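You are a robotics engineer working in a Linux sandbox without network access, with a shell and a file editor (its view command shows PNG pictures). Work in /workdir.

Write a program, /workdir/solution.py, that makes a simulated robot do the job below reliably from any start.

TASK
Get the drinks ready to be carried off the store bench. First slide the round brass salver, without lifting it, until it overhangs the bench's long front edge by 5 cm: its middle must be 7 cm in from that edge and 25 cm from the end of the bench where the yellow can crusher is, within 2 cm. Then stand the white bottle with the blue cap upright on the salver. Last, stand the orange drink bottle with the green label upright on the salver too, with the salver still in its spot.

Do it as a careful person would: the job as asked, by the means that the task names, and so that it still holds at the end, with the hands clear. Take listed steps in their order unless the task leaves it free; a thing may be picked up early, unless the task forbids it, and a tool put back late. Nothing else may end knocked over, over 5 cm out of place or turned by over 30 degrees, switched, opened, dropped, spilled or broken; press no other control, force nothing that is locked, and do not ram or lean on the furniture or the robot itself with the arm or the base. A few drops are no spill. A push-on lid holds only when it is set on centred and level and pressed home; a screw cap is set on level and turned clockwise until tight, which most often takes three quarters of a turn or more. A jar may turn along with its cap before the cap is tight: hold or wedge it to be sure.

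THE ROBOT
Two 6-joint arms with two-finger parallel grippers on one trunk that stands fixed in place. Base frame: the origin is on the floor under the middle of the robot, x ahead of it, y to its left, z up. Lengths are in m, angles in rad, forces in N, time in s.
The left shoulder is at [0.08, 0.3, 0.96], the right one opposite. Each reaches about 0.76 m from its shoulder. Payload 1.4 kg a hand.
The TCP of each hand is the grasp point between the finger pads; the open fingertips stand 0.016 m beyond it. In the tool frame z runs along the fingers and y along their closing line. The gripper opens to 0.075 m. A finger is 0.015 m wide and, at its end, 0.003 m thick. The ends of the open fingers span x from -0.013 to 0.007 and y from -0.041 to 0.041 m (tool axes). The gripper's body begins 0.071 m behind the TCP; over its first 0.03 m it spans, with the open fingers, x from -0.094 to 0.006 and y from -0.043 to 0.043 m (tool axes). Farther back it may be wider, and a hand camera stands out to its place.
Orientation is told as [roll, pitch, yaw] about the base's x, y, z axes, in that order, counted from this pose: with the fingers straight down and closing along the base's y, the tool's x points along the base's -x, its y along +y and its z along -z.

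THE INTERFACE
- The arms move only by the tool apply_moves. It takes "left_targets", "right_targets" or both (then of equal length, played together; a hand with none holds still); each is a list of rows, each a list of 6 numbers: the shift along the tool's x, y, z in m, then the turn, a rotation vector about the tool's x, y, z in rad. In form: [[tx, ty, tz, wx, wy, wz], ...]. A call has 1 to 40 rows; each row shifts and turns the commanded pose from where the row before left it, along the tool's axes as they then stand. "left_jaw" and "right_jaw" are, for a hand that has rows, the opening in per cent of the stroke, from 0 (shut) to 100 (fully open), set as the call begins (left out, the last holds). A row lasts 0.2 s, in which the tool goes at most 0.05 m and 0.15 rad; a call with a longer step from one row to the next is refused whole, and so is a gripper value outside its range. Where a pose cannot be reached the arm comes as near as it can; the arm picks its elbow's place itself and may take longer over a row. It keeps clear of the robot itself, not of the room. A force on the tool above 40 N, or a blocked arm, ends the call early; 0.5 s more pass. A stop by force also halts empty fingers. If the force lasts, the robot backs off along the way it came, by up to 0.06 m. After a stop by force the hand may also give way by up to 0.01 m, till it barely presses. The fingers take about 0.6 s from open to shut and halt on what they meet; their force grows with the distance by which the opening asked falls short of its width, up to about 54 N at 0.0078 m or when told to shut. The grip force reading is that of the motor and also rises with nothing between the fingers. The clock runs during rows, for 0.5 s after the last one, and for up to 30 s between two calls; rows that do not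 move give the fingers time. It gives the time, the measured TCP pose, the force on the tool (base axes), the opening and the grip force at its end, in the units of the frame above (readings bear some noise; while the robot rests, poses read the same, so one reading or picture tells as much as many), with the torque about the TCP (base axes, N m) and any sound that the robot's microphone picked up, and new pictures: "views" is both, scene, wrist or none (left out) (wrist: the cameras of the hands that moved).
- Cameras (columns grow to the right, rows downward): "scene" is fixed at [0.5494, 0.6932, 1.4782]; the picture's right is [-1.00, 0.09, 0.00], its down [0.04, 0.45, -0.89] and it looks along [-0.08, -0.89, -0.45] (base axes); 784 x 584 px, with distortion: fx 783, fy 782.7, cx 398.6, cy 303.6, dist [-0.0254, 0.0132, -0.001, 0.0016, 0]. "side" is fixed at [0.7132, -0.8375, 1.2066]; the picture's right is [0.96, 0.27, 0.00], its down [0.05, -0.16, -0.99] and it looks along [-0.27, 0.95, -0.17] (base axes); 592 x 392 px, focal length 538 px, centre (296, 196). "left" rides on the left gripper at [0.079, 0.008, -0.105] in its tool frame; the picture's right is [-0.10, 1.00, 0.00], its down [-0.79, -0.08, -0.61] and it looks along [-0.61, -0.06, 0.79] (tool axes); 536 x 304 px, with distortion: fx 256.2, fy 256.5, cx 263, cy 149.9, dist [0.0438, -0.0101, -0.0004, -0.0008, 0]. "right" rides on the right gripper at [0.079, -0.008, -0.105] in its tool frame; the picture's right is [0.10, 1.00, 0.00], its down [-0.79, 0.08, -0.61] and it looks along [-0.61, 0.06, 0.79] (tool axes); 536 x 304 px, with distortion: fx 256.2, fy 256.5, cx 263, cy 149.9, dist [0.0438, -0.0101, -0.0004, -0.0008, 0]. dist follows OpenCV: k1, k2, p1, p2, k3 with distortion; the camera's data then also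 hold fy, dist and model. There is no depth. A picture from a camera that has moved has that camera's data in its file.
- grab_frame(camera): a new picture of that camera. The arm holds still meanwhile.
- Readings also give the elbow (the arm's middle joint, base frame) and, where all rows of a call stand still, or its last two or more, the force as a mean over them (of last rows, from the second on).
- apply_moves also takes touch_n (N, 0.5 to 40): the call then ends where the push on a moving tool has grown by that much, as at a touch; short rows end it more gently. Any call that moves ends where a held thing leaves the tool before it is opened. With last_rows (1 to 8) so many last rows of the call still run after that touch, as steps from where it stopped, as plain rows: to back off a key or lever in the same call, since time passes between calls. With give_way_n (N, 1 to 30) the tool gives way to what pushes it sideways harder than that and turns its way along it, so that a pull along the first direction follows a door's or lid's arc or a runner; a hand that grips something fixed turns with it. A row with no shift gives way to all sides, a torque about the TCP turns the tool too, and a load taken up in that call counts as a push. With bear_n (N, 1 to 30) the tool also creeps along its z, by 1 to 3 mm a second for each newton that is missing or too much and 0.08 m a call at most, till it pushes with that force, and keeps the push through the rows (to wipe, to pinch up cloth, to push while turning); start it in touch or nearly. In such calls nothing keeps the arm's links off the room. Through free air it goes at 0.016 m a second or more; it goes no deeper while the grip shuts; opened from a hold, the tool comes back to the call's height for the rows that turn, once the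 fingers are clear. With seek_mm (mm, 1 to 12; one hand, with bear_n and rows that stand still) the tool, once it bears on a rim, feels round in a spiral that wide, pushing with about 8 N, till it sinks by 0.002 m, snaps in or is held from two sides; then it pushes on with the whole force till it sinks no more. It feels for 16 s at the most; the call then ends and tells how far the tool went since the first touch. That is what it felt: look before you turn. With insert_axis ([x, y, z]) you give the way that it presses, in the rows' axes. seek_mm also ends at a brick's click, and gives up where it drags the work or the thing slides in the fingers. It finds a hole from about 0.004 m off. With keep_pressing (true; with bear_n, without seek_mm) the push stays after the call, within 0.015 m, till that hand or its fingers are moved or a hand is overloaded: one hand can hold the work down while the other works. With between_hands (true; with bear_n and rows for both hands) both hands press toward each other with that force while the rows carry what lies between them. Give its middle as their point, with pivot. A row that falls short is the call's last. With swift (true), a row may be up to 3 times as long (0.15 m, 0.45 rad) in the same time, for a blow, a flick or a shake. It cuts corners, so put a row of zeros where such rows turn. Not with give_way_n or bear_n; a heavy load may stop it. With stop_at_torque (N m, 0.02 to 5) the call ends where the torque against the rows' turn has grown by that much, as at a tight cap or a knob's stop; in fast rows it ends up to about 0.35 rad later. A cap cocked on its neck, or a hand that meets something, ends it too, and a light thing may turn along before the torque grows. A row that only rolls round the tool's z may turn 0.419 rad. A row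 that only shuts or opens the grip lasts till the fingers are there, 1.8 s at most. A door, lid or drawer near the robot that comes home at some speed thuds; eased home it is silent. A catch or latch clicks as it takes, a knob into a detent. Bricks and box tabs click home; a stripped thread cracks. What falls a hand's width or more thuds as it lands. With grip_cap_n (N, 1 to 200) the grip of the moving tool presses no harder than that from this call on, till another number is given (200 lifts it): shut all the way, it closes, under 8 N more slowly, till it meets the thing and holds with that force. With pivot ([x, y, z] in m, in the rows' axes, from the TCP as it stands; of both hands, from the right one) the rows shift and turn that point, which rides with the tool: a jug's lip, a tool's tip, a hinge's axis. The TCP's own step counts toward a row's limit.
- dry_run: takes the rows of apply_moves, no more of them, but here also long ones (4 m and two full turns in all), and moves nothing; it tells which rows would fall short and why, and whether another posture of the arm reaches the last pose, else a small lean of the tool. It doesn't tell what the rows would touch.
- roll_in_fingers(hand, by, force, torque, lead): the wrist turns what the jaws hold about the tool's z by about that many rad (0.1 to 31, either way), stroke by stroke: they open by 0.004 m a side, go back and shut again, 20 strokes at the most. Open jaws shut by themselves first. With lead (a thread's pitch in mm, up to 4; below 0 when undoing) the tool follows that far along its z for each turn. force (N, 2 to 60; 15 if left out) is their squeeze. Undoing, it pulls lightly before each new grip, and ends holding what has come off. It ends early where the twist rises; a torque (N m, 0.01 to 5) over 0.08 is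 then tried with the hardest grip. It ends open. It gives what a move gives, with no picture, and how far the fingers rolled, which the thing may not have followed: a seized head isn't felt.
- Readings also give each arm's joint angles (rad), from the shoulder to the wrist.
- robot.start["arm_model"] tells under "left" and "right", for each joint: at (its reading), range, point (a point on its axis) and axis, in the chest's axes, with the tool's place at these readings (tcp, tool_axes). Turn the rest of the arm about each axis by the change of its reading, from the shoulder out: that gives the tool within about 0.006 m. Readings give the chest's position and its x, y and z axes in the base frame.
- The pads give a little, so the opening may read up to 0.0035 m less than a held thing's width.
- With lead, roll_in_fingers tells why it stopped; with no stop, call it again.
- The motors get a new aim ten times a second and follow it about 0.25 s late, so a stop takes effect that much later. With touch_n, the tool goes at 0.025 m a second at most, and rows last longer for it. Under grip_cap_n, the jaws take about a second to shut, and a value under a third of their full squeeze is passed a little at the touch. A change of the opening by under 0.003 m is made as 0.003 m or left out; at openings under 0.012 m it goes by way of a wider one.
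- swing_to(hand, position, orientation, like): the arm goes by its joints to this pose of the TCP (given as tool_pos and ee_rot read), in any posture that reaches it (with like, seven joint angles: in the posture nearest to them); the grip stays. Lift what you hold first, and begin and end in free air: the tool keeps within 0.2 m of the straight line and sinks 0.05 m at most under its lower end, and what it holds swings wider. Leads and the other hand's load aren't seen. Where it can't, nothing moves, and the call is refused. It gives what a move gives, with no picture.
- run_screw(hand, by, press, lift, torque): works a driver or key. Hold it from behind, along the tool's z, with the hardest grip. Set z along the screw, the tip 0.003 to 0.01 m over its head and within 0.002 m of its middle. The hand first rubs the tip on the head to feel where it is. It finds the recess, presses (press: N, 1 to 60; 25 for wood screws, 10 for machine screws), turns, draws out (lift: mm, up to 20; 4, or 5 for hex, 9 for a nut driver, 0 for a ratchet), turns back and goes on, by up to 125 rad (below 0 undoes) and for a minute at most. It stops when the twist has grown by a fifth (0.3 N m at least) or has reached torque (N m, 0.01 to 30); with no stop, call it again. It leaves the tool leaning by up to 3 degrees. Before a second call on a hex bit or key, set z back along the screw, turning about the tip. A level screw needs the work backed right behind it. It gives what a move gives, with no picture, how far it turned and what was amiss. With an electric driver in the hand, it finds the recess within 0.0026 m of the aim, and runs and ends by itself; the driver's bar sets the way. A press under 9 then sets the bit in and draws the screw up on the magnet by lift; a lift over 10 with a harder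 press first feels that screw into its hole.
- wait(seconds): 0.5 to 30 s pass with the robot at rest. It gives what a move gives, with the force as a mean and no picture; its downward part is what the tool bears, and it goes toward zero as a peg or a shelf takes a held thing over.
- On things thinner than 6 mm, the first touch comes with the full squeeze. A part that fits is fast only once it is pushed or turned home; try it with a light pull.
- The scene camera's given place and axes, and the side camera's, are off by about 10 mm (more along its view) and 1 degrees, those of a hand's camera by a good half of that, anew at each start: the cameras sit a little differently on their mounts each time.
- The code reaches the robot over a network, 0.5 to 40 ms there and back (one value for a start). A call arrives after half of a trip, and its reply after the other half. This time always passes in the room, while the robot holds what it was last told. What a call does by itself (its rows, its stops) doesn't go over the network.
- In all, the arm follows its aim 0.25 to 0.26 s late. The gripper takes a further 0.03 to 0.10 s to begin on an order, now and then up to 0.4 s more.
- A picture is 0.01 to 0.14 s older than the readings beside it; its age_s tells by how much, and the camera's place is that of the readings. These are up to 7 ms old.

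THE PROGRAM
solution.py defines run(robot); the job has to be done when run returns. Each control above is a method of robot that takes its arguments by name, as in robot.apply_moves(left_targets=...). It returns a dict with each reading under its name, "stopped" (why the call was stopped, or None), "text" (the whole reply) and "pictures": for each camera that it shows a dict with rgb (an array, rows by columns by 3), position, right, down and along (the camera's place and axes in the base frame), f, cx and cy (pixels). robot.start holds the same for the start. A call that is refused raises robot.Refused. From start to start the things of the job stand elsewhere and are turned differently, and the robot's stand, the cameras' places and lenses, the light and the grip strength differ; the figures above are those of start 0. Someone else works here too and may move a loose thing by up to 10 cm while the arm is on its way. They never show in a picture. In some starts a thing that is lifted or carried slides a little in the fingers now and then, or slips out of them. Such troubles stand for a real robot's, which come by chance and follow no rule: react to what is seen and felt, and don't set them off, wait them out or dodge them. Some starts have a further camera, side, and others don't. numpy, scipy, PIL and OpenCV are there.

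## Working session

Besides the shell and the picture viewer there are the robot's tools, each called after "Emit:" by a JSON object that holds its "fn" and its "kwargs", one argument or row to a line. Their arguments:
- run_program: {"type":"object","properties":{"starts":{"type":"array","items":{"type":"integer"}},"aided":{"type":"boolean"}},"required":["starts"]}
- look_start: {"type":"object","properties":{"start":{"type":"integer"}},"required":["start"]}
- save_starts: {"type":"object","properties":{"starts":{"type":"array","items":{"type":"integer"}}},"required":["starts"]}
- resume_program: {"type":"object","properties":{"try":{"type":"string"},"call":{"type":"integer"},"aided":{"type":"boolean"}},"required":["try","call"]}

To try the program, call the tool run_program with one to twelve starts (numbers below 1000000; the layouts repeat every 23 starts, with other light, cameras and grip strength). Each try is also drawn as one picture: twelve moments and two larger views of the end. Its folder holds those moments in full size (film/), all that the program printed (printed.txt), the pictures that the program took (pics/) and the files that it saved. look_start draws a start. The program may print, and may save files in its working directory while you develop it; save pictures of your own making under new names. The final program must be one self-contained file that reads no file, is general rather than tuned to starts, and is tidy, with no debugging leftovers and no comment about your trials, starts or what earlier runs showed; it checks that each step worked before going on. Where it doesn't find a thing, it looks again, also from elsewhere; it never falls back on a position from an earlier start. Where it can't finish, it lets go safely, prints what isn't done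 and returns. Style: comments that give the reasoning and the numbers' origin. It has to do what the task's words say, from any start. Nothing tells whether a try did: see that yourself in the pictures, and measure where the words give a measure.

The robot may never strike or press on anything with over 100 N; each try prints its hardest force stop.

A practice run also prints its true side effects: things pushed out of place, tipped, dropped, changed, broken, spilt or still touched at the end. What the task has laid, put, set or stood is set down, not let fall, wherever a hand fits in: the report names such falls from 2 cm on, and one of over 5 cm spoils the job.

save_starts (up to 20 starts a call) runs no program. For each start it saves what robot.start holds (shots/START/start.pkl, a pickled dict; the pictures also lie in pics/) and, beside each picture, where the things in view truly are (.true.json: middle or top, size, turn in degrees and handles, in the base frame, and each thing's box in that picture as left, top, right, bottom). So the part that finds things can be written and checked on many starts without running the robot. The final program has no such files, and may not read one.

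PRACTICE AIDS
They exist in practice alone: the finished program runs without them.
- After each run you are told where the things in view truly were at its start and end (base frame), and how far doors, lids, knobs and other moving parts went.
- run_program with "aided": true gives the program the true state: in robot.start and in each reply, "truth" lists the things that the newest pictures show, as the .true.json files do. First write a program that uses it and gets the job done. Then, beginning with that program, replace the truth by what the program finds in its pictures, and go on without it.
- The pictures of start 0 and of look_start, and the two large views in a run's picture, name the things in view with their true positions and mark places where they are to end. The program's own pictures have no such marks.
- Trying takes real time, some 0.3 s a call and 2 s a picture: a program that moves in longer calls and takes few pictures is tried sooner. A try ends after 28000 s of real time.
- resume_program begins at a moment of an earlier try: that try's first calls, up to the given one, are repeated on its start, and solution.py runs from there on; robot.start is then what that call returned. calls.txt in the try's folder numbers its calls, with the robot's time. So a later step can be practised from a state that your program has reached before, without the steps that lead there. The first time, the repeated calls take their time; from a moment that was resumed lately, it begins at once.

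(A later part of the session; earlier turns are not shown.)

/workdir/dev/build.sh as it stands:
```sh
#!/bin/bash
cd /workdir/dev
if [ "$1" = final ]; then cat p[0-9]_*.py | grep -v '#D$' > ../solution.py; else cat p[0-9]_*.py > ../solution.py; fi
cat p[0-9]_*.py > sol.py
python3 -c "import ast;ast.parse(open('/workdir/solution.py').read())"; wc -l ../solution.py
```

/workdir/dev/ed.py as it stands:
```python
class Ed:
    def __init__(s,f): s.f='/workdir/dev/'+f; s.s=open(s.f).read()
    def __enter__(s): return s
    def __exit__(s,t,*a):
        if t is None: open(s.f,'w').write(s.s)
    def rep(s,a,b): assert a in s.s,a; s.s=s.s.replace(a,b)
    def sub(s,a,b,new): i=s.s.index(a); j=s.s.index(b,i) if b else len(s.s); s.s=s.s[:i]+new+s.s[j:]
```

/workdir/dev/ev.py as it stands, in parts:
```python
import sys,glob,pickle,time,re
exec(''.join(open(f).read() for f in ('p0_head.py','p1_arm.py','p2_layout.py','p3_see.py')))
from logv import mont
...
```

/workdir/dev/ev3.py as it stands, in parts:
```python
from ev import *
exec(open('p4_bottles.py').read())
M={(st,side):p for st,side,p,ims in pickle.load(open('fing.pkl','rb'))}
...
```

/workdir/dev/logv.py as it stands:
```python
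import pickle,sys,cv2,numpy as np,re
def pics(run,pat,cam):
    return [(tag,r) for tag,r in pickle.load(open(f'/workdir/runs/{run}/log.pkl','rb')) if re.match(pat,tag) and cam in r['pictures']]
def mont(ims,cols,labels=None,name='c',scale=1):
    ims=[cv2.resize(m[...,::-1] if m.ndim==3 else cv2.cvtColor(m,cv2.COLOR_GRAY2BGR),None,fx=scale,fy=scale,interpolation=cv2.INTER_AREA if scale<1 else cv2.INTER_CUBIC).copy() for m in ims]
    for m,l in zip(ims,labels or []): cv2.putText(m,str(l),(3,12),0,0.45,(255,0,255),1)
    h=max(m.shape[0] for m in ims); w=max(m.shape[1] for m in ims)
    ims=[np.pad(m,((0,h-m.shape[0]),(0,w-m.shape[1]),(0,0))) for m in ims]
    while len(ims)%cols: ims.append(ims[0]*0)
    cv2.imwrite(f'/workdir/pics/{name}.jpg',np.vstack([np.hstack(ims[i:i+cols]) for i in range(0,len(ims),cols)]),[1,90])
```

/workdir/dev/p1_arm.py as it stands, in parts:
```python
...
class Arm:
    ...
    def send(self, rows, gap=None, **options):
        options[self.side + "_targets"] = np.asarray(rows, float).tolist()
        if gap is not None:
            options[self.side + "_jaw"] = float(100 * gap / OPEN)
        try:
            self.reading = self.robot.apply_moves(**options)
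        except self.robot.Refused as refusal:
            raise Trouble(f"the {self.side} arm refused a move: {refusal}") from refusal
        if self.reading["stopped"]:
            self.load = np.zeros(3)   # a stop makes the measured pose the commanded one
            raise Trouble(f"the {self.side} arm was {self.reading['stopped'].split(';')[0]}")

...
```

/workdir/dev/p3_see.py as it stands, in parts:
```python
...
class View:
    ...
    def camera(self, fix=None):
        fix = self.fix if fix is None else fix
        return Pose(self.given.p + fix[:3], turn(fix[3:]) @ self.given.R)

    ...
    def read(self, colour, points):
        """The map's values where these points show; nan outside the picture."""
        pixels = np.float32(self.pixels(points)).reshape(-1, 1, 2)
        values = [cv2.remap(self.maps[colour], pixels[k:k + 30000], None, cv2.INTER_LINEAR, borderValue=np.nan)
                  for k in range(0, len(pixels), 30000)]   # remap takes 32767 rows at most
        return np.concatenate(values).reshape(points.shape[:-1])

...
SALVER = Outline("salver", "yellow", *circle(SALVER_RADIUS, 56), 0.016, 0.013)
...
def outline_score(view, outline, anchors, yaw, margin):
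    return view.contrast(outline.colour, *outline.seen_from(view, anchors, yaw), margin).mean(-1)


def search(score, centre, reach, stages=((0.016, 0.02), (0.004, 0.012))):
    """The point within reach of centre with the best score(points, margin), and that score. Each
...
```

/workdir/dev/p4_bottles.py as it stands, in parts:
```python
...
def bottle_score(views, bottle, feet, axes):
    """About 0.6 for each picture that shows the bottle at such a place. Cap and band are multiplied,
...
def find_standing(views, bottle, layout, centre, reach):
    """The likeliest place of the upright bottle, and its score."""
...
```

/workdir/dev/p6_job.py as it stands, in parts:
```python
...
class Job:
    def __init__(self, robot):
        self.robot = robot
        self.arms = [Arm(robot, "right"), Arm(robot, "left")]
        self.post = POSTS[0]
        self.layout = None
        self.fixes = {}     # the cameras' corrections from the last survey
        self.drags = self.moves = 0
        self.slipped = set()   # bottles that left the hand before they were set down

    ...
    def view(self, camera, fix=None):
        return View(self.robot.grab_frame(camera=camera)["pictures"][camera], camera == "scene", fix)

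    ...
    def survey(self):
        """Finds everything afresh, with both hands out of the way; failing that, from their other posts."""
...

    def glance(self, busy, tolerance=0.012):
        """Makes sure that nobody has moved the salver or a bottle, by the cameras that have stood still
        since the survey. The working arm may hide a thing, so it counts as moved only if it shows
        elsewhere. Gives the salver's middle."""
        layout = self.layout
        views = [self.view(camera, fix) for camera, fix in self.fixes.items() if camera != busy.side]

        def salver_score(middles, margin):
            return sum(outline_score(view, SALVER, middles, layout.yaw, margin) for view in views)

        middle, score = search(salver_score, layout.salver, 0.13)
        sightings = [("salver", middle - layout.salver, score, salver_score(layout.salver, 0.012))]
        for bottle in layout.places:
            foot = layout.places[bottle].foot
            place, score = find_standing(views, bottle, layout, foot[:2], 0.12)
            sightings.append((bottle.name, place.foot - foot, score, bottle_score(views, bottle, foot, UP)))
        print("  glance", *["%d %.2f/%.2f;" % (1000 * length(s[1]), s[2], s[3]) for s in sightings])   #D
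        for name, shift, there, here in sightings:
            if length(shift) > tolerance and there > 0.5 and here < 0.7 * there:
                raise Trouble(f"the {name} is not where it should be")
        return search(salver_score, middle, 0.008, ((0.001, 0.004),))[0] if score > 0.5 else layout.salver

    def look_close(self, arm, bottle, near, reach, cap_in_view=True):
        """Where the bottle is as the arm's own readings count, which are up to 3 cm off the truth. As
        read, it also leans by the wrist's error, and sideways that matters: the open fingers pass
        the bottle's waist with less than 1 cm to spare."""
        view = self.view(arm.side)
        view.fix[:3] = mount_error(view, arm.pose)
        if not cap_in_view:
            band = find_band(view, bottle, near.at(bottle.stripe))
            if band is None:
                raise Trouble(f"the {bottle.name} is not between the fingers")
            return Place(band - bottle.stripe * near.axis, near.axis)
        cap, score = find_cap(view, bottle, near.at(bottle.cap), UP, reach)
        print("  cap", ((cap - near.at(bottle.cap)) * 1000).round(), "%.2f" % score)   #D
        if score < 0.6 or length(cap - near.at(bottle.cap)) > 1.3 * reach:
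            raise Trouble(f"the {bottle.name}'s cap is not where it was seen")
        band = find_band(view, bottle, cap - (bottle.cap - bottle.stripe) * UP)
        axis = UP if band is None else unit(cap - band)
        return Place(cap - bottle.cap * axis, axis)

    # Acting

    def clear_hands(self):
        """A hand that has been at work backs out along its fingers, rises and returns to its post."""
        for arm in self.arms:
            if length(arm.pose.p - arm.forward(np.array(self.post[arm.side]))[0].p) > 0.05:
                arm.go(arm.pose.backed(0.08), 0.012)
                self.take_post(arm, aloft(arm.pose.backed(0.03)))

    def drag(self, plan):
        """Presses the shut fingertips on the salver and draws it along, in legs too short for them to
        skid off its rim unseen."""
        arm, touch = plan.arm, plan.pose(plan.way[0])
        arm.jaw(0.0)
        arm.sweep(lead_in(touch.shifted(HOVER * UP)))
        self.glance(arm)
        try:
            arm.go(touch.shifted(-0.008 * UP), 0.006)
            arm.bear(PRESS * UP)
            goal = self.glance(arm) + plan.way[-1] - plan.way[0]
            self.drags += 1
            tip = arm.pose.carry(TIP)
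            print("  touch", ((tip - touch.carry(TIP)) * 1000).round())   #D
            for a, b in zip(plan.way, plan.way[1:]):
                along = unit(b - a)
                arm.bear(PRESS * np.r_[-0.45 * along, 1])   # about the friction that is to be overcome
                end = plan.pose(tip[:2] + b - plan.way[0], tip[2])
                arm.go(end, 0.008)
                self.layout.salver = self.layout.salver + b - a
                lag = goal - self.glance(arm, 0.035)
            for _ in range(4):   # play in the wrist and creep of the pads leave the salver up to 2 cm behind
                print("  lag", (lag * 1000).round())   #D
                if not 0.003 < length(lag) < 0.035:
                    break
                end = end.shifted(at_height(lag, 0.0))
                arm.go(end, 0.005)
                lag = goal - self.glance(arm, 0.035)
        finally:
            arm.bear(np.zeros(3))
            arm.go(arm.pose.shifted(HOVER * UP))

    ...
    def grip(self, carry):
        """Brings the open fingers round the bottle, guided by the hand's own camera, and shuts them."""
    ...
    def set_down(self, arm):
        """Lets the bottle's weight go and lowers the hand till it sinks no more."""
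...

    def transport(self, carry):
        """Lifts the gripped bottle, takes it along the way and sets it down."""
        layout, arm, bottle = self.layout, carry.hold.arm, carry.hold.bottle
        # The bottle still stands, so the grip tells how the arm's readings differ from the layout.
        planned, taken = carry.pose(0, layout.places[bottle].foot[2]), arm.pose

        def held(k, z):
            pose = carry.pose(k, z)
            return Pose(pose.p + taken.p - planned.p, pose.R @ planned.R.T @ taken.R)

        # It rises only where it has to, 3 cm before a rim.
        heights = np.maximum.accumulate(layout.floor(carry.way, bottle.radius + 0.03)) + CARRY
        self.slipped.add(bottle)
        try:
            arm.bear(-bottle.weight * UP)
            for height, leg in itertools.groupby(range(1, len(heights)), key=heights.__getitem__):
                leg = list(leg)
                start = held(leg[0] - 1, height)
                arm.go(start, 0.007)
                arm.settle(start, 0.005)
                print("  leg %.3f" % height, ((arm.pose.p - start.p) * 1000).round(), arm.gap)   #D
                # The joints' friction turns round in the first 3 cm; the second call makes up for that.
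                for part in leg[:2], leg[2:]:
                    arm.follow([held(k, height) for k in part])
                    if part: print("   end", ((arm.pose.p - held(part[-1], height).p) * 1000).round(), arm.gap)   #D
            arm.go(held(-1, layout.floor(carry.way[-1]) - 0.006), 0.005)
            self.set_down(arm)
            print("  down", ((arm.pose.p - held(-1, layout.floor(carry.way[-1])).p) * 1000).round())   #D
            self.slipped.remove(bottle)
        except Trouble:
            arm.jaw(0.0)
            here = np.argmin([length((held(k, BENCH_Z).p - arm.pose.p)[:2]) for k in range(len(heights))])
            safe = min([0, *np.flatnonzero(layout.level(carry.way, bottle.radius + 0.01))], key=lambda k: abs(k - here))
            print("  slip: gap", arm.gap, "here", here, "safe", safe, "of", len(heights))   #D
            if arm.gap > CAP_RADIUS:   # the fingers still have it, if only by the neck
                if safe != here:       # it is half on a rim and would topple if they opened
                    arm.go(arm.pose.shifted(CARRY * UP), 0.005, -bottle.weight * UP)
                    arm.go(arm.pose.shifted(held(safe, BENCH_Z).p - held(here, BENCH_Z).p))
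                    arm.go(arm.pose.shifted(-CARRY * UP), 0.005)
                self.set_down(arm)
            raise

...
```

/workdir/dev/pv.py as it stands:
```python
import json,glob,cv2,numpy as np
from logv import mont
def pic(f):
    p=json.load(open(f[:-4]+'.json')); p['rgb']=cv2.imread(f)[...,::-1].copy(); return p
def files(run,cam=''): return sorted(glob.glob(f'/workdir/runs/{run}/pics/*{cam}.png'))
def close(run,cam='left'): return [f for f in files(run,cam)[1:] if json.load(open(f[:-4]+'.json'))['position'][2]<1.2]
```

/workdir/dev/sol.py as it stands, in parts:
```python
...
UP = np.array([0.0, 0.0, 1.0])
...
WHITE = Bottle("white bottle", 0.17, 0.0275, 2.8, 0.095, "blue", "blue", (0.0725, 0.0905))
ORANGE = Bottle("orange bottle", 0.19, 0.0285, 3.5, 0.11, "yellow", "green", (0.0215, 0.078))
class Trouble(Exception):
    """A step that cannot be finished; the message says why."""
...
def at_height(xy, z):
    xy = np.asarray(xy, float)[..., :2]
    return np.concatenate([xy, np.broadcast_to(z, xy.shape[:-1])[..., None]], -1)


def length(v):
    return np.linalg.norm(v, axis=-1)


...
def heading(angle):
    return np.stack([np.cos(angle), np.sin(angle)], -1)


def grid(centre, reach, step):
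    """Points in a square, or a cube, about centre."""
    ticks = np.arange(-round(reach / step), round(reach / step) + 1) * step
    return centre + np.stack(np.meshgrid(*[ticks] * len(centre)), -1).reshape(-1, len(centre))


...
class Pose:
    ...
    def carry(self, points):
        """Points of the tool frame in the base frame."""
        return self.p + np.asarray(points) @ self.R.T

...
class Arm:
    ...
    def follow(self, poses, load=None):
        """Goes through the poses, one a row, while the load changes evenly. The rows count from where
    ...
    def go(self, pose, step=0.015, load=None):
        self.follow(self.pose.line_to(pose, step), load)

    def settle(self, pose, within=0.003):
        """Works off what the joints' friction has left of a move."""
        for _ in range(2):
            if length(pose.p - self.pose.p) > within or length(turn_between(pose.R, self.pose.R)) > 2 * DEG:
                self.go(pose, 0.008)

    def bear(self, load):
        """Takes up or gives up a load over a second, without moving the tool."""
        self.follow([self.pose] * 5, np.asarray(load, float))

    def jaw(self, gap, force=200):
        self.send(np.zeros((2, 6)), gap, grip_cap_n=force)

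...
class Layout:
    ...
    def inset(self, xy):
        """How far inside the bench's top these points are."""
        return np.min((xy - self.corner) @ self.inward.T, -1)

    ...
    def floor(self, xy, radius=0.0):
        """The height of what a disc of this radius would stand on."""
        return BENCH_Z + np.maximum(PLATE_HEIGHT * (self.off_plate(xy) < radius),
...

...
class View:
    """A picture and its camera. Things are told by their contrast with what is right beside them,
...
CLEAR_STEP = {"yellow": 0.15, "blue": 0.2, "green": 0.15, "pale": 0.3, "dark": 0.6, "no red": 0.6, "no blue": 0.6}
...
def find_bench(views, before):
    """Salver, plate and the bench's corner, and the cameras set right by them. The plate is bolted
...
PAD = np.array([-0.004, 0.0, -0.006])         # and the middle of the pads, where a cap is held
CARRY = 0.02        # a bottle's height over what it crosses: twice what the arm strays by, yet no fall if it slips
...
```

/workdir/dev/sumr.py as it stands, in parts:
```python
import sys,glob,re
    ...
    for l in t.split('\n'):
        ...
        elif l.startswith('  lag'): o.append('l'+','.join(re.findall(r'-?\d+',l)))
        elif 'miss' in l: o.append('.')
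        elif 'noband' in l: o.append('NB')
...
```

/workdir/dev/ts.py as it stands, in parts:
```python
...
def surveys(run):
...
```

```bash
cd /workdir/dev && cat ../runs/01[2345]*/log.txt | grep glance | python3 -c "
import sys,re,numpy as np
G=np.array([list(map(float,re.findall(r'-?[\d.]+',l))) for l in sys.stdin]).reshape(-1,3,3)
print(len(G))
for k in range(3):
    g=G[:,k]; print(k,'min there',g[:,1].min(), 'far:',sorted({(int(a),b,c) for a,b,c in g[(g[:,0]>(30,14,20)[k])&(g[:,1]>0.2)].tolist()})[-14:])"
cat > /tmp/e.py <<'EOF'
import sys; sys.path.insert(0,'/workdir/dev')
from ed import Ed
with Ed('p4_bottles.py') as e:
    e.s+='''def find_hang(view, pads, radius, colour, outward):
    """How far under the pads a held bottle shows the edge at which this colour ends, going outward (up or down)."""
    drops = np.arange(-0.015, 0.06, 0.001)
    toward = view.camera().p - pads
    skin = at_height(radius * heading(np.arctan2(toward[1], toward[0]) + np.linspace(-0.5, 0.5, 5)), 0.0)
    points = pads + skin - drops[:, None, None] * UP
    steps = np.nan_to_num(view.read(colour, points - 0.0015 * outward) - view.read(colour, points + 0.0015 * outward))
    print("    hang %d %.2f" % (1000 * drops[steps.mean(1).argmax()], steps.mean(1).max()))   #D
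    return drops[steps.mean(1).argmax()]


'''
with Ed('p6_job.py') as e:
    e.sub('    def glance','    def look_close','''    def glance(self, busy, tolerance=0.012):
        """Makes sure that nobody has moved the salver or a bottle, by the cameras that have stood still
        since the survey. The working arm may hide a thing, so it counts as moved only if it shows elsewhere."""
        layout = self.layout
        views = [self.view(camera, fix) for camera, fix in self.fixes.items() if camera != busy.side]

        def salver_score(middles, margin):
            return sum(outline_score(view, SALVER, middles, layout.yaw, margin) for view in views)

        middle, score = search(salver_score, layout.salver, 0.13)
        line = ["  glance %d %.2f/%.2f;" % (1000 * length(middle - layout.salver), score, salver_score(layout.salver, 0.012))]   #D
        if length(middle - layout.salver) > tolerance and score > max(0.5, 1.4 * salver_score(layout.salver, 0.012)):
            print(*line)   #D
            raise Trouble("the salver is not where it should be")
        for bottle, known in layout.places.items():
            place, score = find_standing(views, bottle, layout, known.foot[:2], 0.12)
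            line += ["%d %.2f/%.2f;" % (1000 * length(place.foot - known.foot), score, bottle_score(views, bottle, known.foot, UP))]   #D
            # One camera alone puts a bottle up to 2 cm off. A sighting that a survey has looked into is no news.
            news = length(place.foot - [known.foot, *self.sightings[bottle]]).min() > 0.025
            if news and score > max(0.5, 1.4 * bottle_score(views, bottle, known.foot, UP)):
                self.sightings[bottle].append(place.foot)
                print(*line)   #D
                raise Trouble(f"the {bottle.name} is not where it should be")
        print(*line)   #D

''')
    e.rep('''        self.slipped = set()''','''        self.sightings = {WHITE: [], ORANGE: []}   # where a glance has seen a bottle unexpectedly
        self.slipped = set()''')
    e.rep('''    # Acting
''','''    def hang(self, hold):
        """How far under the pads the held bottle has its label's upper edge or its cap's lower one."""
        bottle, arm = hold.bottle, hold.arm
        edge = (bottle.band_colour, UP) if hold.height == bottle.waist else (bottle.cap_colour, -UP)
        return find_hang(self.view(arm.side), arm.pose.carry(PAD), hold.width / 2, *edge)

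    # Acting
''')
    e.rep('''            goal = self.glance(arm) + plan.way[-1] - plan.way[0]
''','''            self.glance(arm)
''')
    e.sub('''                end = plan.pose(tip[:2] + b''','''        finally:
            arm.bear''','''                end = plan.pose(tip[:2] + b - plan.way[0] + 0.006 * along, tip[2])   # play and creep take some 6 mm
                arm.go(end, 0.008)
                self.layout.salver = self.layout.salver + b - a
                self.glance(arm, 0.035)
            arm.settle(end)
            print("  drag end", ((arm.pose.p - end.p) * 1000).round(), arm.reading[arm.side + "_force"])   #D
''')
    e.sub('    def transport','        except Trouble:\n            arm.jaw(0.0)','''    def transport(self, carry):
        """Lifts the gripped bottle, takes it along the way and sets it down."""
        layout, arm, bottle = self.layout, carry.hold.arm, carry.hold.bottle
        # The bottle still stands, so the grip tells how the arm's readings differ from the layout.
        planned, taken = carry.pose(0, layout.places[bottle].foot[2]), arm.pose
        gap, hang = arm.gap, self.hang(carry.hold)

        def held(k, z):
            pose = carry.pose(k, z)
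            return Pose(pose.p + taken.p - planned.p, pose.R @ planned.R.T @ taken.R)

        def slid():
            """How far the bottle has slid down. A little is made up for; more calls for a new grip."""
            drop = self.hang(carry.hold) - hang
            if abs(drop) > 0.015 or abs(arm.gap - gap) > 0.004:
                raise Trouble(f"the {bottle.name} has slid in the fingers")
            return max(drop, 0.0)

        # It rises only where it has to, 3 cm before a rim.
        heights = np.maximum.accumulate(layout.floor(carry.way, bottle.radius + 0.03)) + CARRY
        self.slipped.add(bottle)
        try:
            arm.bear(-bottle.weight * UP)
            drop = 0.0
            for height, leg in itertools.groupby(range(1, len(heights)), key=heights.__getitem__):
                leg = list(leg)
                arm.go(held(leg[0] - 1, height + drop), 0.007)
                drop = slid()
                arm.settle(held(leg[0] - 1, height + drop), 0.005)
                print("  leg %.3f" % height, ((arm.pose.p - held(leg[0] - 1, height + drop).p) * 1000).round(), arm.gap)   #D
                # A short piece comes first, so that a bottle that hangs too low cannot push the salver far.
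                for piece in filter(None, (leg[:4], leg[4:])):
                    arm.follow([held(k, height + drop) for k in piece])
                    print("   end", ((arm.pose.p - held(piece[-1], height + drop).p) * 1000).round(), arm.gap)   #D
                    drop = slid()
            arm.go(held(-1, layout.floor(carry.way[-1]) + drop - 0.006), 0.005)
            self.set_down(arm)
            print("  down", ((arm.pose.p - held(-1, layout.floor(carry.way[-1])).p) * 1000).round())   #D
            self.slipped.remove(bottle)
''')
with Ed('sumr.py') as e:
    e.rep("""        elif 'miss' in l""","""        elif l.startswith('    hang'): o.append('h'+l.split()[1])
        elif 'miss' in l""")
EOF
python3 /tmp/e.py && ./build.sh; grep -A9 "leg 0.9.* -6.\] 0.02" ../runs/015_start23/log.txt | cut -c1-200 | head -5;  python3 sumr.py 015 | grep "^23" | cut -c330-
```

```text
705
0 min there 0.73 far: [(34, 1.42, 0.56), (50, 1.28, 0.02), (68, 1.15, 0.3), (78, 1.47, 0.09), (108, 0.74, 0.63)]
1 min there 0.0 far: [(15, 0.53, 0.0), (16, 0.52, 0.0), (16, 0.54, 0.0), (17, 0.53, 0.08), (17, 0.54, 0.0), (18, 0.53, 0.06), (18, 0.53, 0.12), (18, 0.54, 0.06)]
2 min there 0.64 far: [(74, 0.99, 0.74), (74, 0.99, 0.75), (74, 0.99, 0.76), (74, 1.0, 0.74)]
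1212 ../solution.py
  leg 0.920 [ 1. -1. -6.] 0.0252
While standing the orange bottle on the salver, the left arm was stopped in row 1 (left hand): the held thing left the tool.
  shares [0.7 0.7 0.8 0.8 0.7 0.7 0.5 0.5 0.8 0.9 1.  0.6] yaw 0.1
SURVEY salver [ 0.456 -0.048] off [ 0. -1.] corner [0.385 0.203] plate [0.357 0.299]
   white bottle [ 0.463 -0.095  0.918] 1.56
.. g25 Z-6 !! (0,-1) L13O.. g58 <slip: gap 0.0228 here 0 safe 0 of 19> s0 !! (-0,-2) L13O.. g58 Z-10 z-10 z3 Z1 z8 Z-1 z-2 z-6 s5 (1,0)
```

```bash
cd /workdir/dev && cat > /tmp/e.py <<'EOF'
import sys; sys.path.insert(0,'/workdir/dev')
from ed import Ed
with Ed('p1_arm.py') as e:
    e.rep('''            raise Trouble(f"the {self.side} arm was {self''','''            if gap is None:           # of a move of the fingers alone, their gap tells enough
                raise Trouble(f"the {self.side} arm was {self''')
EOF
python3 /tmp/e.py && ./build.sh; grep -l "74 0.99/0.7" ../runs/*/log.txt
```

```text
1213 ../solution.py
../runs/015_start23/log.txt
```

Emit:
{"fn": "run_program", "kwargs": {
  "starts": [23,24,26,27,28,40,4,16]
}}

```text
start 23: the program ran to its end; ended at 140 s after 116 calls; force stops 0; side effects: none; picture: runs/016_start23/film.png
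truly, at the start (base frame, m): brass salver middle [0.514, -0.256, 0.909], turned 177.0 degrees; store bench top [0.67, -0.85, 0.9], turned 90.0 degrees; ayran bottle middle [0.515, 0.15, 0.985], turned -146.0 degrees; guava drink bottle middle [0.741, 0.045, 0.995], turned 37.0 degrees
truly, at the end (base frame, m): brass salver middle [0.457, -0.052, 0.909], turned -173.0 degrees; store bench top [0.67, -0.85, 0.9], turned 90.0 degrees; ayran bottle middle [0.462, -0.094, 1.003], turned -177.0 degrees; guava drink bottle middle [0.459, 0.0, 1.013], turned 20.0 degrees
truly, parts that move: can crusher lever turns from 0 (shut) to 88 (open) degrees: -0 at the start, -0 to -0 on the way, -0 at the end

start 24: the program ran to its end; ended at 136 s after 120 calls; force stops 0; side effects: none; picture: runs/016_start24/film.png
truly, at the start (base frame, m): brass salver middle [0.51, -0.145, 0.909], turned -92.0 degrees; ayran bottle middle [0.441, 0.244, 0.985], turned -121.0 degrees; guava drink bottle middle [0.677, 0.144, 0.995], turned 73.0 degrees
truly, at the end (base frame, m): brass salver middle [0.464, 0.049, 0.909], turned -86.0 degrees; store bench top [0.67, -0.75, 0.9], turned 90.0 degrees; ayran bottle middle [0.471, 0.005, 1.003], turned -150.0 degrees; guava drink bottle middle [0.455, 0.092, 1.013], turned 31.0 degrees
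truly, parts that move: can crusher lever turns from 0 (shut) to 88 (open) degrees: -0 at the start, -0 to -0 on the way, -0 at the end

start 26: the program ran to its end; ended at 394 s after 320 calls; force stops 0; side effects: none; picture: runs/016_start26/film.png
truly, at the start (base frame, m): brass salver middle [0.518, -0.157, 0.909], turned 76.0 degrees; ayran bottle middle [0.506, 0.213, 0.985], turned 123.0 degrees; guava drink bottle middle [0.659, 0.185, 0.995], turned -114.0 degrees
truly, at the end (base frame, m): brass salver middle [0.461, 0.004, 0.909], turned 85.0 degrees; ayran bottle middle [0.463, -0.044, 1.003], turned 100.0 degrees; guava drink bottle middle [0.459, 0.054, 1.013], turned -133.0 degrees
truly, parts that move: can crusher lever turns from 0 (shut) to 88 (open) degrees: -0 at the start, -0 to -0 on the way, -0 at the end
white, the white bottle has slid in the fingers.
orange, the orange bottle has slid in the fingers.
orange, the orange bottle has slid in the fingers.
orange, the orange bottle has slid in the fingers.
orange, the orange bottle has slid in the fingers.
orange, the orange bottle has slid in the fingers.
orange, the orange bottle has slid in the fingers.

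start 27: the program ran to its end; ended at 140 s after 112 calls; force stops 0; side effects: none; picture: runs/016_start27/film.png
truly, at the start (base frame, m): brass salver middle [0.558, -0.136, 0.909], turned 11.0 degrees; ayran bottle middle [0.53, 0.216, 0.985], turned 6.0 degrees; guava drink bottle middle [0.736, 0.077, 0.995], turned -9.0 degrees
truly, at the end (base frame, m): brass salver middle [0.517, -0.003, 0.909], turned 16.0 degrees; store bench top [0.72, -0.8, 0.9], turned 90.0 degrees; ayran bottle middle [0.519, -0.043, 1.003], turned -21.0 degrees; guava drink bottle middle [0.512, 0.045, 1.013], turned -4.0 degrees
truly, parts that move: can crusher lever turns from 0 (shut) to 88 (open) degrees: -0 at the start, -0 to -0 on the way, -0 at the end

start 28: the program ran to its end; ended at 139 s after 109 calls; force stops 0; side effects: none; picture: runs/016_start28/film.png
truly, at the start (base frame, m): brass salver middle [0.55, -0.083, 0.909], turned 90.0 degrees; ayran bottle middle [0.564, 0.215, 0.985], turned 92.0 degrees; guava drink bottle middle [0.693, 0.233, 0.995], turned 170.0 degrees
truly, at the end (base frame, m): brass salver middle [0.518, 0.046, 0.909], turned 83.0 degrees; store bench top [0.72, -0.75, 0.9], turned 90.0 degrees; ayran bottle middle [0.522, 0.001, 1.003], turned 68.0 degrees; guava drink bottle middle [0.523, 0.098, 1.013], turned 152.0 degrees
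truly, parts that move: can crusher lever turns from 0 (shut) to 88 (open) degrees: -0 at the start, -0 to -0 on the way, -0 at the end

start 40: the program ran to its end; ended at 133 s after 104 calls; force stops 0; side effects: none; picture: runs/016_start40/film.png
truly, at the start (base frame, m): brass salver middle [0.56, -0.148, 0.909], turned -7.0 degrees; ayran bottle middle [0.476, 0.075, 0.985], turned 92.0 degrees; guava drink bottle middle [0.771, 0.112, 0.995], turned 34.0 degrees
truly, at the end (base frame, m): brass salver middle [0.509, -0.096, 0.909], turned -3.0 degrees; ayran bottle middle [0.517, -0.149, 1.003], turned 75.0 degrees; guava drink bottle middle [0.509, -0.05, 1.013], turned 11.0 degrees
truly, parts that move: can crusher lever turns from 0 (shut) to 88 (open) degrees: -0 at the start, -0 to -0 on the way, -0 at the end

start 4: the program ran to its end; ended at 139 s after 110 calls; force stops 0; side effects: none; picture: runs/016_start4/film.png
truly, at the start (base frame, m): brass salver middle [0.558, -0.136, 0.909], turned 11.0 degrees; ayran bottle middle [0.53, 0.216, 0.985], turned 6.0 degrees; guava drink bottle middle [0.736, 0.077, 0.995], turned -9.0 degrees
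truly, at the end (base frame, m): brass salver middle [0.515, -0.002, 0.909], turned 13.0 degrees; store bench top [0.72, -0.8, 0.9], turned 90.0 degrees; ayran bottle middle [0.522, -0.042, 1.003], turned -21.0 degrees; guava drink bottle middle [0.512, 0.043, 1.013], turned -22.0 degrees
truly, parts that move: can crusher lever turns from 0 (shut) to 88 (open) degrees: -0 at the start, -0 to -0 on the way, -0 at the end

start 16: the program ran to its end; ended at 165 s after 132 calls; force stops 0; side effects: none; picture: runs/016_start16/film.png
truly, at the start (base frame, m): brass salver middle [0.5, -0.083, 0.909], turned 90.0 degrees; ayran bottle middle [0.493, 0.25, 0.985], turned 152.0 degrees; guava drink bottle middle [0.61, 0.231, 0.995], turned -133.0 degrees
truly, at the end (base frame, m): brass salver middle [0.46, 0.05, 0.909], turned 93.0 degrees; store bench top [0.67, -0.75, 0.9], turned 90.0 degrees; ayran bottle middle [0.466, 0.005, 1.003], turned 122.0 degrees; guava drink bottle middle [0.456, 0.104, 1.013], turned 172.0 degrees
truly, parts that move: can crusher lever turns from 0 (shut) to 88 (open) degrees: -0 at the start, -0 to -0 on the way, -0 at the end
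```

```bash
cd /workdir/dev && python3 sumr.py 016 | cut -c1-600
```

```text
4 (46,-130) R60d (2,0) L24W.. g54 h-4 h-4 Z0 z6 h-4 h-4 Z2 z3 h-4 z2 h-4 s1 (2,0) L0On.. g27 h12 h10 Z-9 z-3 h13 h12 Z3 z1 h13 z-3 h13 s8 s0 (2,0)
16 (38,-129) R60d (6,-5) L65d (-2,2) L24W.. g54 h5 h4 Z-0 z1 h5 h5 Z-1 z3 h5 z7 h5 s1 (-2,2) L24O.. g59 h27 h25 Z-8 z6 h27 h27 Z3 z5 h27 z0 h27 s1 (-3,0)
23 (52,-201) R65d (-6,-0) L24W.. g53 h9 h8 Z1 z6 h9 h9 Z-1 z3 h9 z2 h8 s1 (-6,-0) L-8On.. g25 h27 h25 Z-8 z-14 h26 h27 Z-3 z-0 h27 h27 Z0 z-0 h27 z-3 h27 s4 (-5,-1)
24 (49,-194) R60d (2,-4) L24W... g53 h33 h33 Z-1 z1 h33 h22 Z2 z6 h33 z4 h33 s1 (1,-1) L24O.. g59 h43 h42 Z-10 z2 h43 h43 Z1 z7 h43 h43 Z-1 z-2 h43 z1 h43 s4 (2,-3)
26 (53,-154) R60d (-1,5) L24W... g54 h1 h0 Z9 z9 h29 <slip: gap 0.0536 here 2 safe 2 of 19> s1 !! (-2,5) L24W.. g52 h-2 h-3 Z-2 z10 h-2 z3 h-3 s1 (-1,6) L24O.. g57 h41 h40 Z-6 z2 h16 <slip: gap 0.0566 here 4 safe 4 of 18> s19 s0 !! (-2,4) L24O.. g57 h16 h39 <slip: gap 0.0574 here 0 safe 0 of 16> s1 !! (-1,4) L24O.. g58 h18 h41 <slip: gap 0.0578 here 0 safe 0 of 15> s1 !! (-2,4) L24O.. g57 h44 h43 Z-2 z0 h20 <slip: gap 0.0574 here 2 safe 2 of 14> s17 s0 !! (-1,6) L24O.. g57 h58 h57 Z-2 z7 h19 <slip: gap 0.0566 here 4 safe 1 of 12> s35 s4 !! (-2,5) L24O... g57 h48 h32 <slip: gap 0.057 here 0 saf
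27 (45,-132) R60d (5,-2) L24W.. g53 h5 h3 Z0 z3 h6 h5 Z-1 z11 h5 z1 h5 s1 (4,-2) L-8On.. g28 h18 h17 Z-3 z-12 h18 h19 Z2 z2 h19 z-3 h19 s9 s0 (5,-2)
28 (38,-129) R60d (4,-2) L24W.. g53 h18 h16 Z1 z2 h18 z12 h18 s2 (5,-2) L24O.. g57 h32 h31 Z-5 z-7 h32 z-3 h32 h32 Z-0 z6 h32 z-1 h32 s2 (4,-2)
40 (47,-48) R60d (-3,4) L24W.. g53 h19 h18 Z-0 z13 h20 z3 h19 s2 (-4,3) L-8On.. g27 h33 h32 Z-13 z-16 h32 z-2 h33 h33 Z4 z0 h33 z-2 h33 s11 s0 (-1,4)
```

```bash
cd /workdir/dev && cat > hp.py <<'EOF'
from pv import *
import os,re
def hangs(run):
    """pictures of the hang measurements, with logged values, grouped by grip"""
    L=open(f'/workdir/runs/{run}/log.txt').read().split('\n')
    fs=[f for f in files(run) if not os.path.basename(f).startswith('000')]
    k=0; out=[]; 
    for i,l in enumerate(L):
        if l.startswith('SURVEY'): k+=3
        elif l.startswith('  glance'): k+=2
        elif l.startswith('  cap'): k+=1
        elif l.startswith('    band') and not L[i-1].startswith('  cap'): k+=1
        elif 'plan cost' in l: plan=l.split()
        elif l.startswith('  gap'): out.append([plan[5],plan[7],[]])
        elif l.startswith('    hang'): out[-1][2].append((fs[k],l.strip())); k+=1
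    return out
if __name__=='__main__':
    a=hangs('016_start26'); b=hangs('016_start24'); c=hangs('016_start40')
    S=[a[0][2][0],a[0][2][2],a[2][2][1],a[2][2][2],b[0][2][2],b[0][2][3],c[1][2][0],hangs('016_start4')[1][2][0],hangs('016_start16')[1][2][0]]
    mont([pic(f)['rgb'] for f,l in S],3,[f[-27:-4]+l for f,l in S],scale=0.85)
EOF
python3 hp.py
```

```text
(no output)
```

View /workdir/pics/c.jpg

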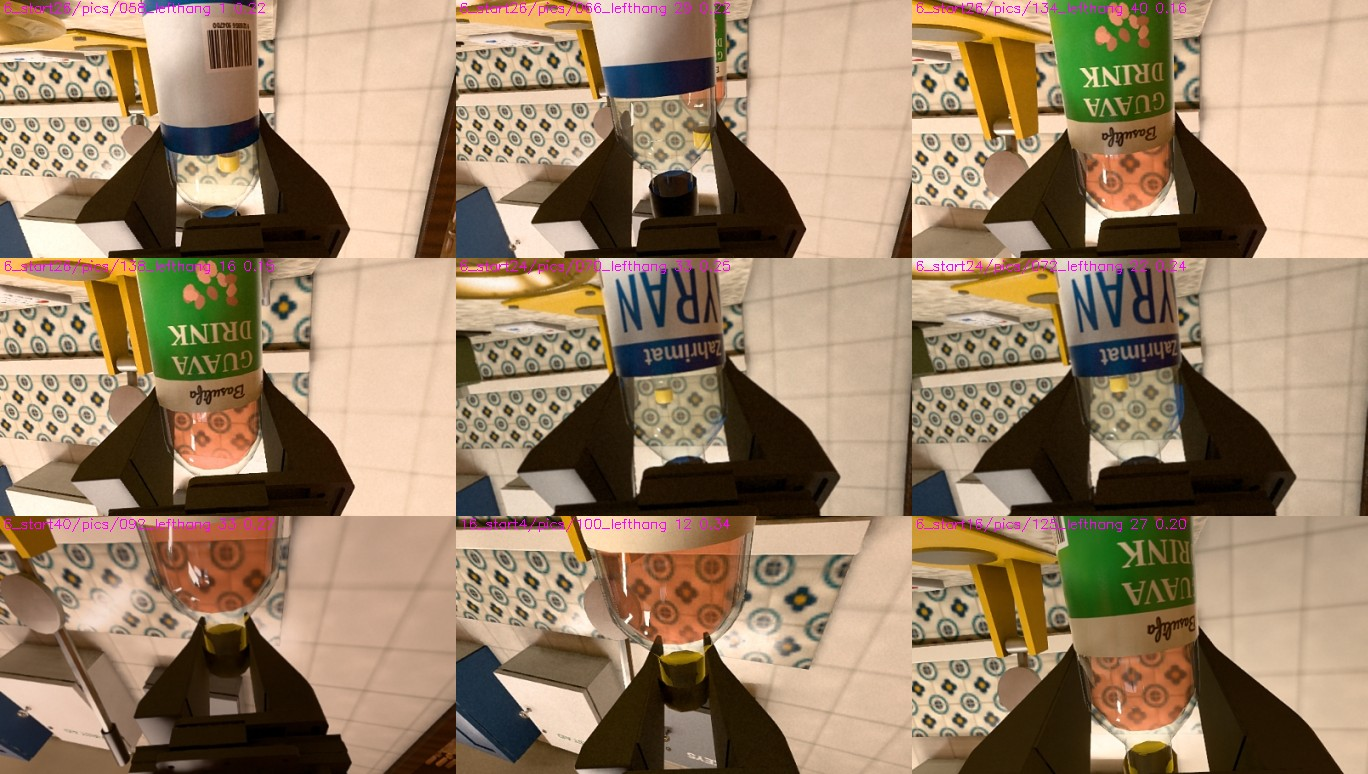

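```bash
cd /workdir/dev && cat > /tmp/e.py <<'EOF'
import sys; sys.path.insert(0,'/workdir/dev')
from ed import Ed
with Ed('p4_bottles.py') as e:
    e.sub('def find_hang',None,'''def skin(view, pads, radius):
    """The colours down the near side of a held bottle, mm by mm from just above the pads."""
    toward = view.camera().p - pads
    across = at_height(radius * heading(np.arctan2(toward[1], toward[0]) + np.linspace(-0.6, 0.6, 15)), 0.0)
    points = pads + across - np.arange(-0.01, 0.07, 0.001)[:, None, None] * UP
    return np.stack([view.read(colour, points).mean(1) / CLEAR_STEP[colour]
                     for colour in ("yellow", "blue", "green", "dark")], -1)


def slide_between(before, after):
    """How far down the colours of two skins have moved."""
    steps = np.arange(-10, 41)
    padded = np.pad(after, ((10, 40), (0, 0)), constant_values=np.nan)
    misfits = [np.nanmean(np.abs(padded[10 + step:][:len(before)] - before)) for step in steps]
    print("    hang %d %.2f %.2f" % (steps[np.nanargmin(misfits)], np.nanmin(misfits), np.nanmin(np.where(abs(steps - steps[np.nanargmin(misfits)]) > 4, misfits, 9))))   #D
    return 0.001 * steps[np.nanargmin(misfits)]


''')
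with Ed('p6_job.py') as e:
    e.sub('    def hang(self','    # Acting','')
    e.rep('''        gap, hang = arm.gap, self.hang(carry.hold)
''','''        gap, gripped = arm.gap, skin(self.view(arm.side), taken.carry(PAD), carry.hold.width / 2)
        print("    hang ref")   #D
''')
    e.rep('''drop = self.hang(carry.hold) - hang''','''drop = slide_between(gripped, skin(self.view(arm.side), arm.pose.carry(PAD), carry.hold.width / 2))''')
with Ed('sumr.py') as e:
    e.rep("elif l.startswith('    hang'): o.append('h'+l.split()[1])","elif l.startswith('    hang'): l.split()[1] in ('ref','0','1','-1') or o.append('h'+l.split()[1])")
EOF
python3 /tmp/e.py && ./build.sh && cat > hp2.py <<'EOF'
from hp import *
import sol,glob
from sol import *
def toolpose(v):
    M=np.array([[-0.10,1,0],[-0.79,-0.08,-0.61],[-0.61,-0.06,0.79]]).T; u,_,w=np.linalg.svd(M); M=u@w
    R=v.given.R@M.T; return Pose(v.given.p-R@[0.079,0.008,-0.105],R)
o=[]; sol.print=lambda a:o.append(a[9:])
for d in sorted(glob.glob('/workdir/runs/016_*')):
    for dip,h,S in hangs(os.path.basename(d)):
        r=0.028 if float(h)<0.12 else 0.015; K=[]
        for f,l in S: v=View(pic(f),False); K.append(skin(v,toolpose(v).carry(PAD),r))
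        o.clear(); [slide_between(K[0],k) for k in K[1:]]; print(d[-7:],dip,h,' | '.join(o))
EOF
python3 hp2.py
```

```text
1215 ../solution.py
start16 24 0.095 -1 0.04 0.20 | 0 0.05 0.22 | 0 0.06 0.24 | 0 0.04 0.22 | 0 0.10 0.24
start16 24 0.11 -1 0.06 0.14 | 1 0.07 0.14 | 0 0.07 0.13 | 0 0.12 0.15 | 1 0.15 0.18
start23 24 0.095 -1 0.04 0.26 | 0 0.03 0.25 | 0 0.04 0.25 | 0 0.05 0.25 | 0 0.12 0.26
start23 -8 0.172 -1 0.03 0.15 | 0 0.11 0.16 | 0 0.09 0.14 | 1 0.12 0.16 | 2 0.10 0.14 | 1 0.13 0.16 | 2 0.17 0.19
start24 24 0.095 -1 0.05 0.32 | 0 0.05 0.32 | 0 0.06 0.32 | 0 0.07 0.32 | 0 0.09 0.31
start24 24 0.11 -1 0.08 0.10 | 1 0.06 0.10 | 1 0.07 0.11 | 1 0.08 0.10 | 1 0.08 0.10 | 0 0.11 0.12 | 1 0.15 0.18
start26 24 0.095 -1 0.04 0.20 | 29 0.11 0.28
start26 24 0.095 0 0.04 0.22 | 0 0.05 0.24 | 0 0.05 0.24
start26 24 0.11 -1 0.06 0.19 | 0 0.05 0.18
start26 24 0.11 -1 0.05 0.18
start26 24 0.11 -1 0.07 0.18
start26 24 0.11 -1 0.05 0.17 | 0 0.05 0.17
start26 24 0.11 -2 0.09 0.20 | 1 0.05 0.18
start26 24 0.11 -2 0.08 0.19
start26 24 0.11 -1 0.08 0.19 | 1 0.05 0.19 | 1 0.07 0.18
start27 24 0.095 -1 0.04 0.19 | 0 0.04 0.19 | 0 0.06 0.21 | 0 0.05 0.19 | 0 0.05 0.18
start27 -8 0.172 -1 0.03 0.12 | 0 0.07 0.12 | 0 0.10 0.13 | 0 0.09 0.13 | 1 0.13 0.14
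start28 24 0.095 -1 0.05 0.26 | 0 0.05 0.24 | 1 0.09 0.27
start28 24 0.11 -1 0.08 0.16 | 0 0.03 0.14 | 0 0.06 0.13 | 0 0.08 0.15 | 0 0.13 0.18 | 0 0.16 0.21
_start4 24 0.095 -1 0.05 0.22 | 0 0.04 0.21 | 0 0.03 0.22 | 0 0.03 0.21 | 0 0.07 0.22
_start4 0 0.172 -1 0.06 0.16 | 1 0.09 0.14 | 0 0.08 0.13 | 0 0.10 0.14 | 1 0.17 0.19
start40 24 0.095 -1 0.04 0.23 | 1 0.05 0.22 | 0 0.07 0.24
start40 -8 0.172 -1 0.05 0.14 | 0 0.07 0.15 | 1 0.12 0.16 | 1 0.12 0.16 | 1 0.13 0.17 | 2 0.20 0.23
```

```bash
cd /workdir/dev && cat > /tmp/e.py <<'EOF'
import sys; sys.path.insert(0,'/workdir/dev')
from ed import Ed
with Ed('p4_bottles.py') as e:
    e.sub('def skin',None,'''def skin(view, pads, radius):
    """How the colours change down the near side of a held bottle, mm by mm from just above the pads."""
    toward = view.camera().p - pads
    across = at_height(radius * heading(np.arctan2(toward[1], toward[0]) + np.linspace(-0.6, 0.6, 25)), 0.0)
    points = pads + across - np.arange(-0.01, 0.07, 0.001)[:, None, None] * UP
    colours = [view.read(name, points).mean(1) / CLEAR_STEP[name] for name in ("yellow", "blue", "green", "dark")]
    return np.nan_to_num(np.gradient(colours, axis=1))


def slide_between(before, after):
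    """How far down the pattern has moved from one skin to the other."""
    match = sum(np.correlate(b, a, "same") for a, b in zip(before, after))
    print("    hang %d %.2f %.2f" % (match.argmax() - len(match) // 2, match.max() / np.sqrt((before ** 2).sum() * (after ** 2).sum()), match[abs(np.arange(len(match)) - match.argmax()) > 4].max() / match.max()))   #D
    return 0.001 * (match.argmax() - len(match) // 2)


''')
EOF
python3 /tmp/e.py && ./build.sh && python3 hp2.py | grep -v "26 24 0.11" | cut -c1-130
```

```text
1213 ../solution.py
start16 24 0.095 -1 0.96 0.05 | 0 0.98 0.06 | 0 0.97 0.08 | 0 0.99 0.04 | 0 0.93 0.03
start16 24 0.11 -1 0.95 0.23 | 0 0.85 0.25 | 0 0.95 0.22 | 0 0.91 0.23 | 1 0.87 0.28
start23 24 0.095 -1 0.96 0.18 | 0 0.97 0.19 | 0 0.96 0.19 | 0 0.99 0.20 | 0 0.93 0.19
start23 -8 0.172 -1 0.94 0.19 | -1 0.86 0.25 | 0 0.87 0.30 | 0 0.85 0.37 | 0 0.87 0.33 | 0 0.84 0.32 | 0 0.79 0.28
start24 24 0.095 -1 0.93 0.28 | 0 0.98 0.30 | 0 0.94 0.27 | 0 0.98 0.28 | 0 0.97 0.27
start24 24 0.11 -1 0.72 0.23 | 0 0.76 0.22 | 0 0.77 0.22 | 0 0.71 0.27 | 0 0.71 0.26 | 0 0.72 0.29 | 0 0.73 0.28
start26 24 0.095 -1 0.93 0.07 | 29 0.80 0.11
start26 24 0.095 0 0.95 0.05 | 1 0.94 0.06 | 0 0.99 0.06
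start27 24 0.095 -1 0.95 0.07 | 0 0.97 0.11 | 0 0.97 0.11 | 0 0.94 0.09 | 0 0.97 0.10
start27 -8 0.172 -2 0.85 0.39 | 0 0.84 0.21 | 0 0.86 0.18 | 0 0.80 0.24 | 0 0.63 0.47
start28 24 0.095 -1 0.97 0.03 | 0 0.99 0.02 | 1 0.95 0.02
start28 24 0.11 -1 0.87 0.05 | 0 0.97 0.05 | 0 0.95 0.05 | 0 0.95 0.05 | 0 0.91 0.05 | 0 0.90 0.06
_start4 24 0.095 -1 0.93 0.07 | 0 0.95 0.07 | 0 0.97 0.07 | 0 0.97 0.07 | 0 0.98 0.07
_start4 0 0.172 -1 0.95 0.06 | 1 0.77 0.08 | 0 0.80 0.08 | 0 0.81 0.11 | 1 0.80 0.15
start40 24 0.095 -1 0.99 0.01 | 1 0.97 0.01 | 0 0.99 0.01
start40 -8 0.172 -1 0.91 0.17 | -1 0.87 0.25 | 0 0.77 0.27 | 0 0.77 0.23 | 0 0.78 0.29 | 0 0.68 0.44
```

```bash
cd /workdir/dev && grep -n -B5 "74 0.99/0.7" ../runs/015_start23/log.txt | head -9 | cut -c1-140; cat > ts4.py <<'EOF'
from ts import *
import glob
from sol import *
from multiprocessing import Pool
sol.print=lambda *a:None
def job(r):
    T=surveys(r); L=None; out=[]
    for t in [T[0],T[-2],T[-1]]:
        V=views(t)
        try: L=find_bench(V,L)
        except Trouble: continue
        for b in WHITE,ORANGE:
            spots=grid(L.corner+np.array([0.25,0.3])@L.inward,0.3,0.006); spots=spots[L.inset(spots)>-0.03]
            s=bottle_score(V,b,at_height(spots,L.floor(spots)),UP); far=length(spots-spots[s.argmax()])>0.04
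            out.append((round(float(s[far].max()/s.max()),2),round(float(s.max()),2),b.name[0],r,t[0][-13:-10]))
    return out
if __name__=='__main__':
    R=[os.path.basename(d) for d in sorted(glob.glob('/workdir/runs/'+sys.argv[1]+'_*'))]
    with Pool(2) as p: O=sum(p.map(job,R),[])
    print(len(O)); print(sorted(O)[-10:]); print(sorted(O,key=lambda o:o[1])[:10])
EOF
OMP_NUM_THREADS=1 python3 ts4.py "01[346]"
```

```text
125-SURVEY salver [ 0.419 -0.198] off [ -37. -148.] corner [0.385 0.199] plate [0.357 0.297]
126-   white bottle [0.464 0.13  0.9  ] 1.66
127-   orange bottle [0.731 0.046 0.9  ] 2.41
128-STEP sliding the salver to its spot 252
129-  plan cost 0.5 right dip 65 h 0 [0. 0.] [ 0.419 -0.198  0.444 -0.1    0.456 -0.051]
130:  glance 8 0.75/0.66; 0 0.64/0.64; 74 0.99/0.76;
131:  glance 12 0.73/0.62; 0 0.64/0.64; 74 0.99/0.75;
132-  touch [-2.  0. -4.]
133:  glance 22 0.92/0.60; 0 0.64/0.64; 74 0.99/0.75;
186
[(0.26, 2.28, 'o', '016_start4', '081'), (0.26, 2.43, 'o', '014_start17', '007'), (0.27, 1.5, 'o', '014_start3', '146'), (0.27, 1.85, 'o', '014_start16', '130'), (0.28, 1.32, 'o', '016_start26', '304'), (0.29, 1.5, 'o', '016_start16', '007'), (0.3, 2.14, 'o', '013_start7', '101'), (0.32, 1.49, 'o', '016_start27', '081'), (0.33, 1.97, 'o', '013_start14', '007'), (0.46, 1.2, 'o', '016_start27', '007')]
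[(0.01, 0.75, 'w', '013_start14', '007'), (0.1, 1.01, 'w', '013_start0', '187'), (0.1, 1.08, 'w', '016_start23', '085'), (0.04, 1.09, 'w', '016_start23', '007'), (0.08, 1.11, 'w', '016_start23', '130'), (0.09, 1.12, 'w', '014_start0', '115'), (0.07, 1.14, 'w', '013_start10', '007'), (0.08, 1.18, 'w', '014_start0', '078'), (0.1, 1.19, 'w', '013_start0', '148'), (0.1, 1.19, 'w', '014_start3', '108')]
```

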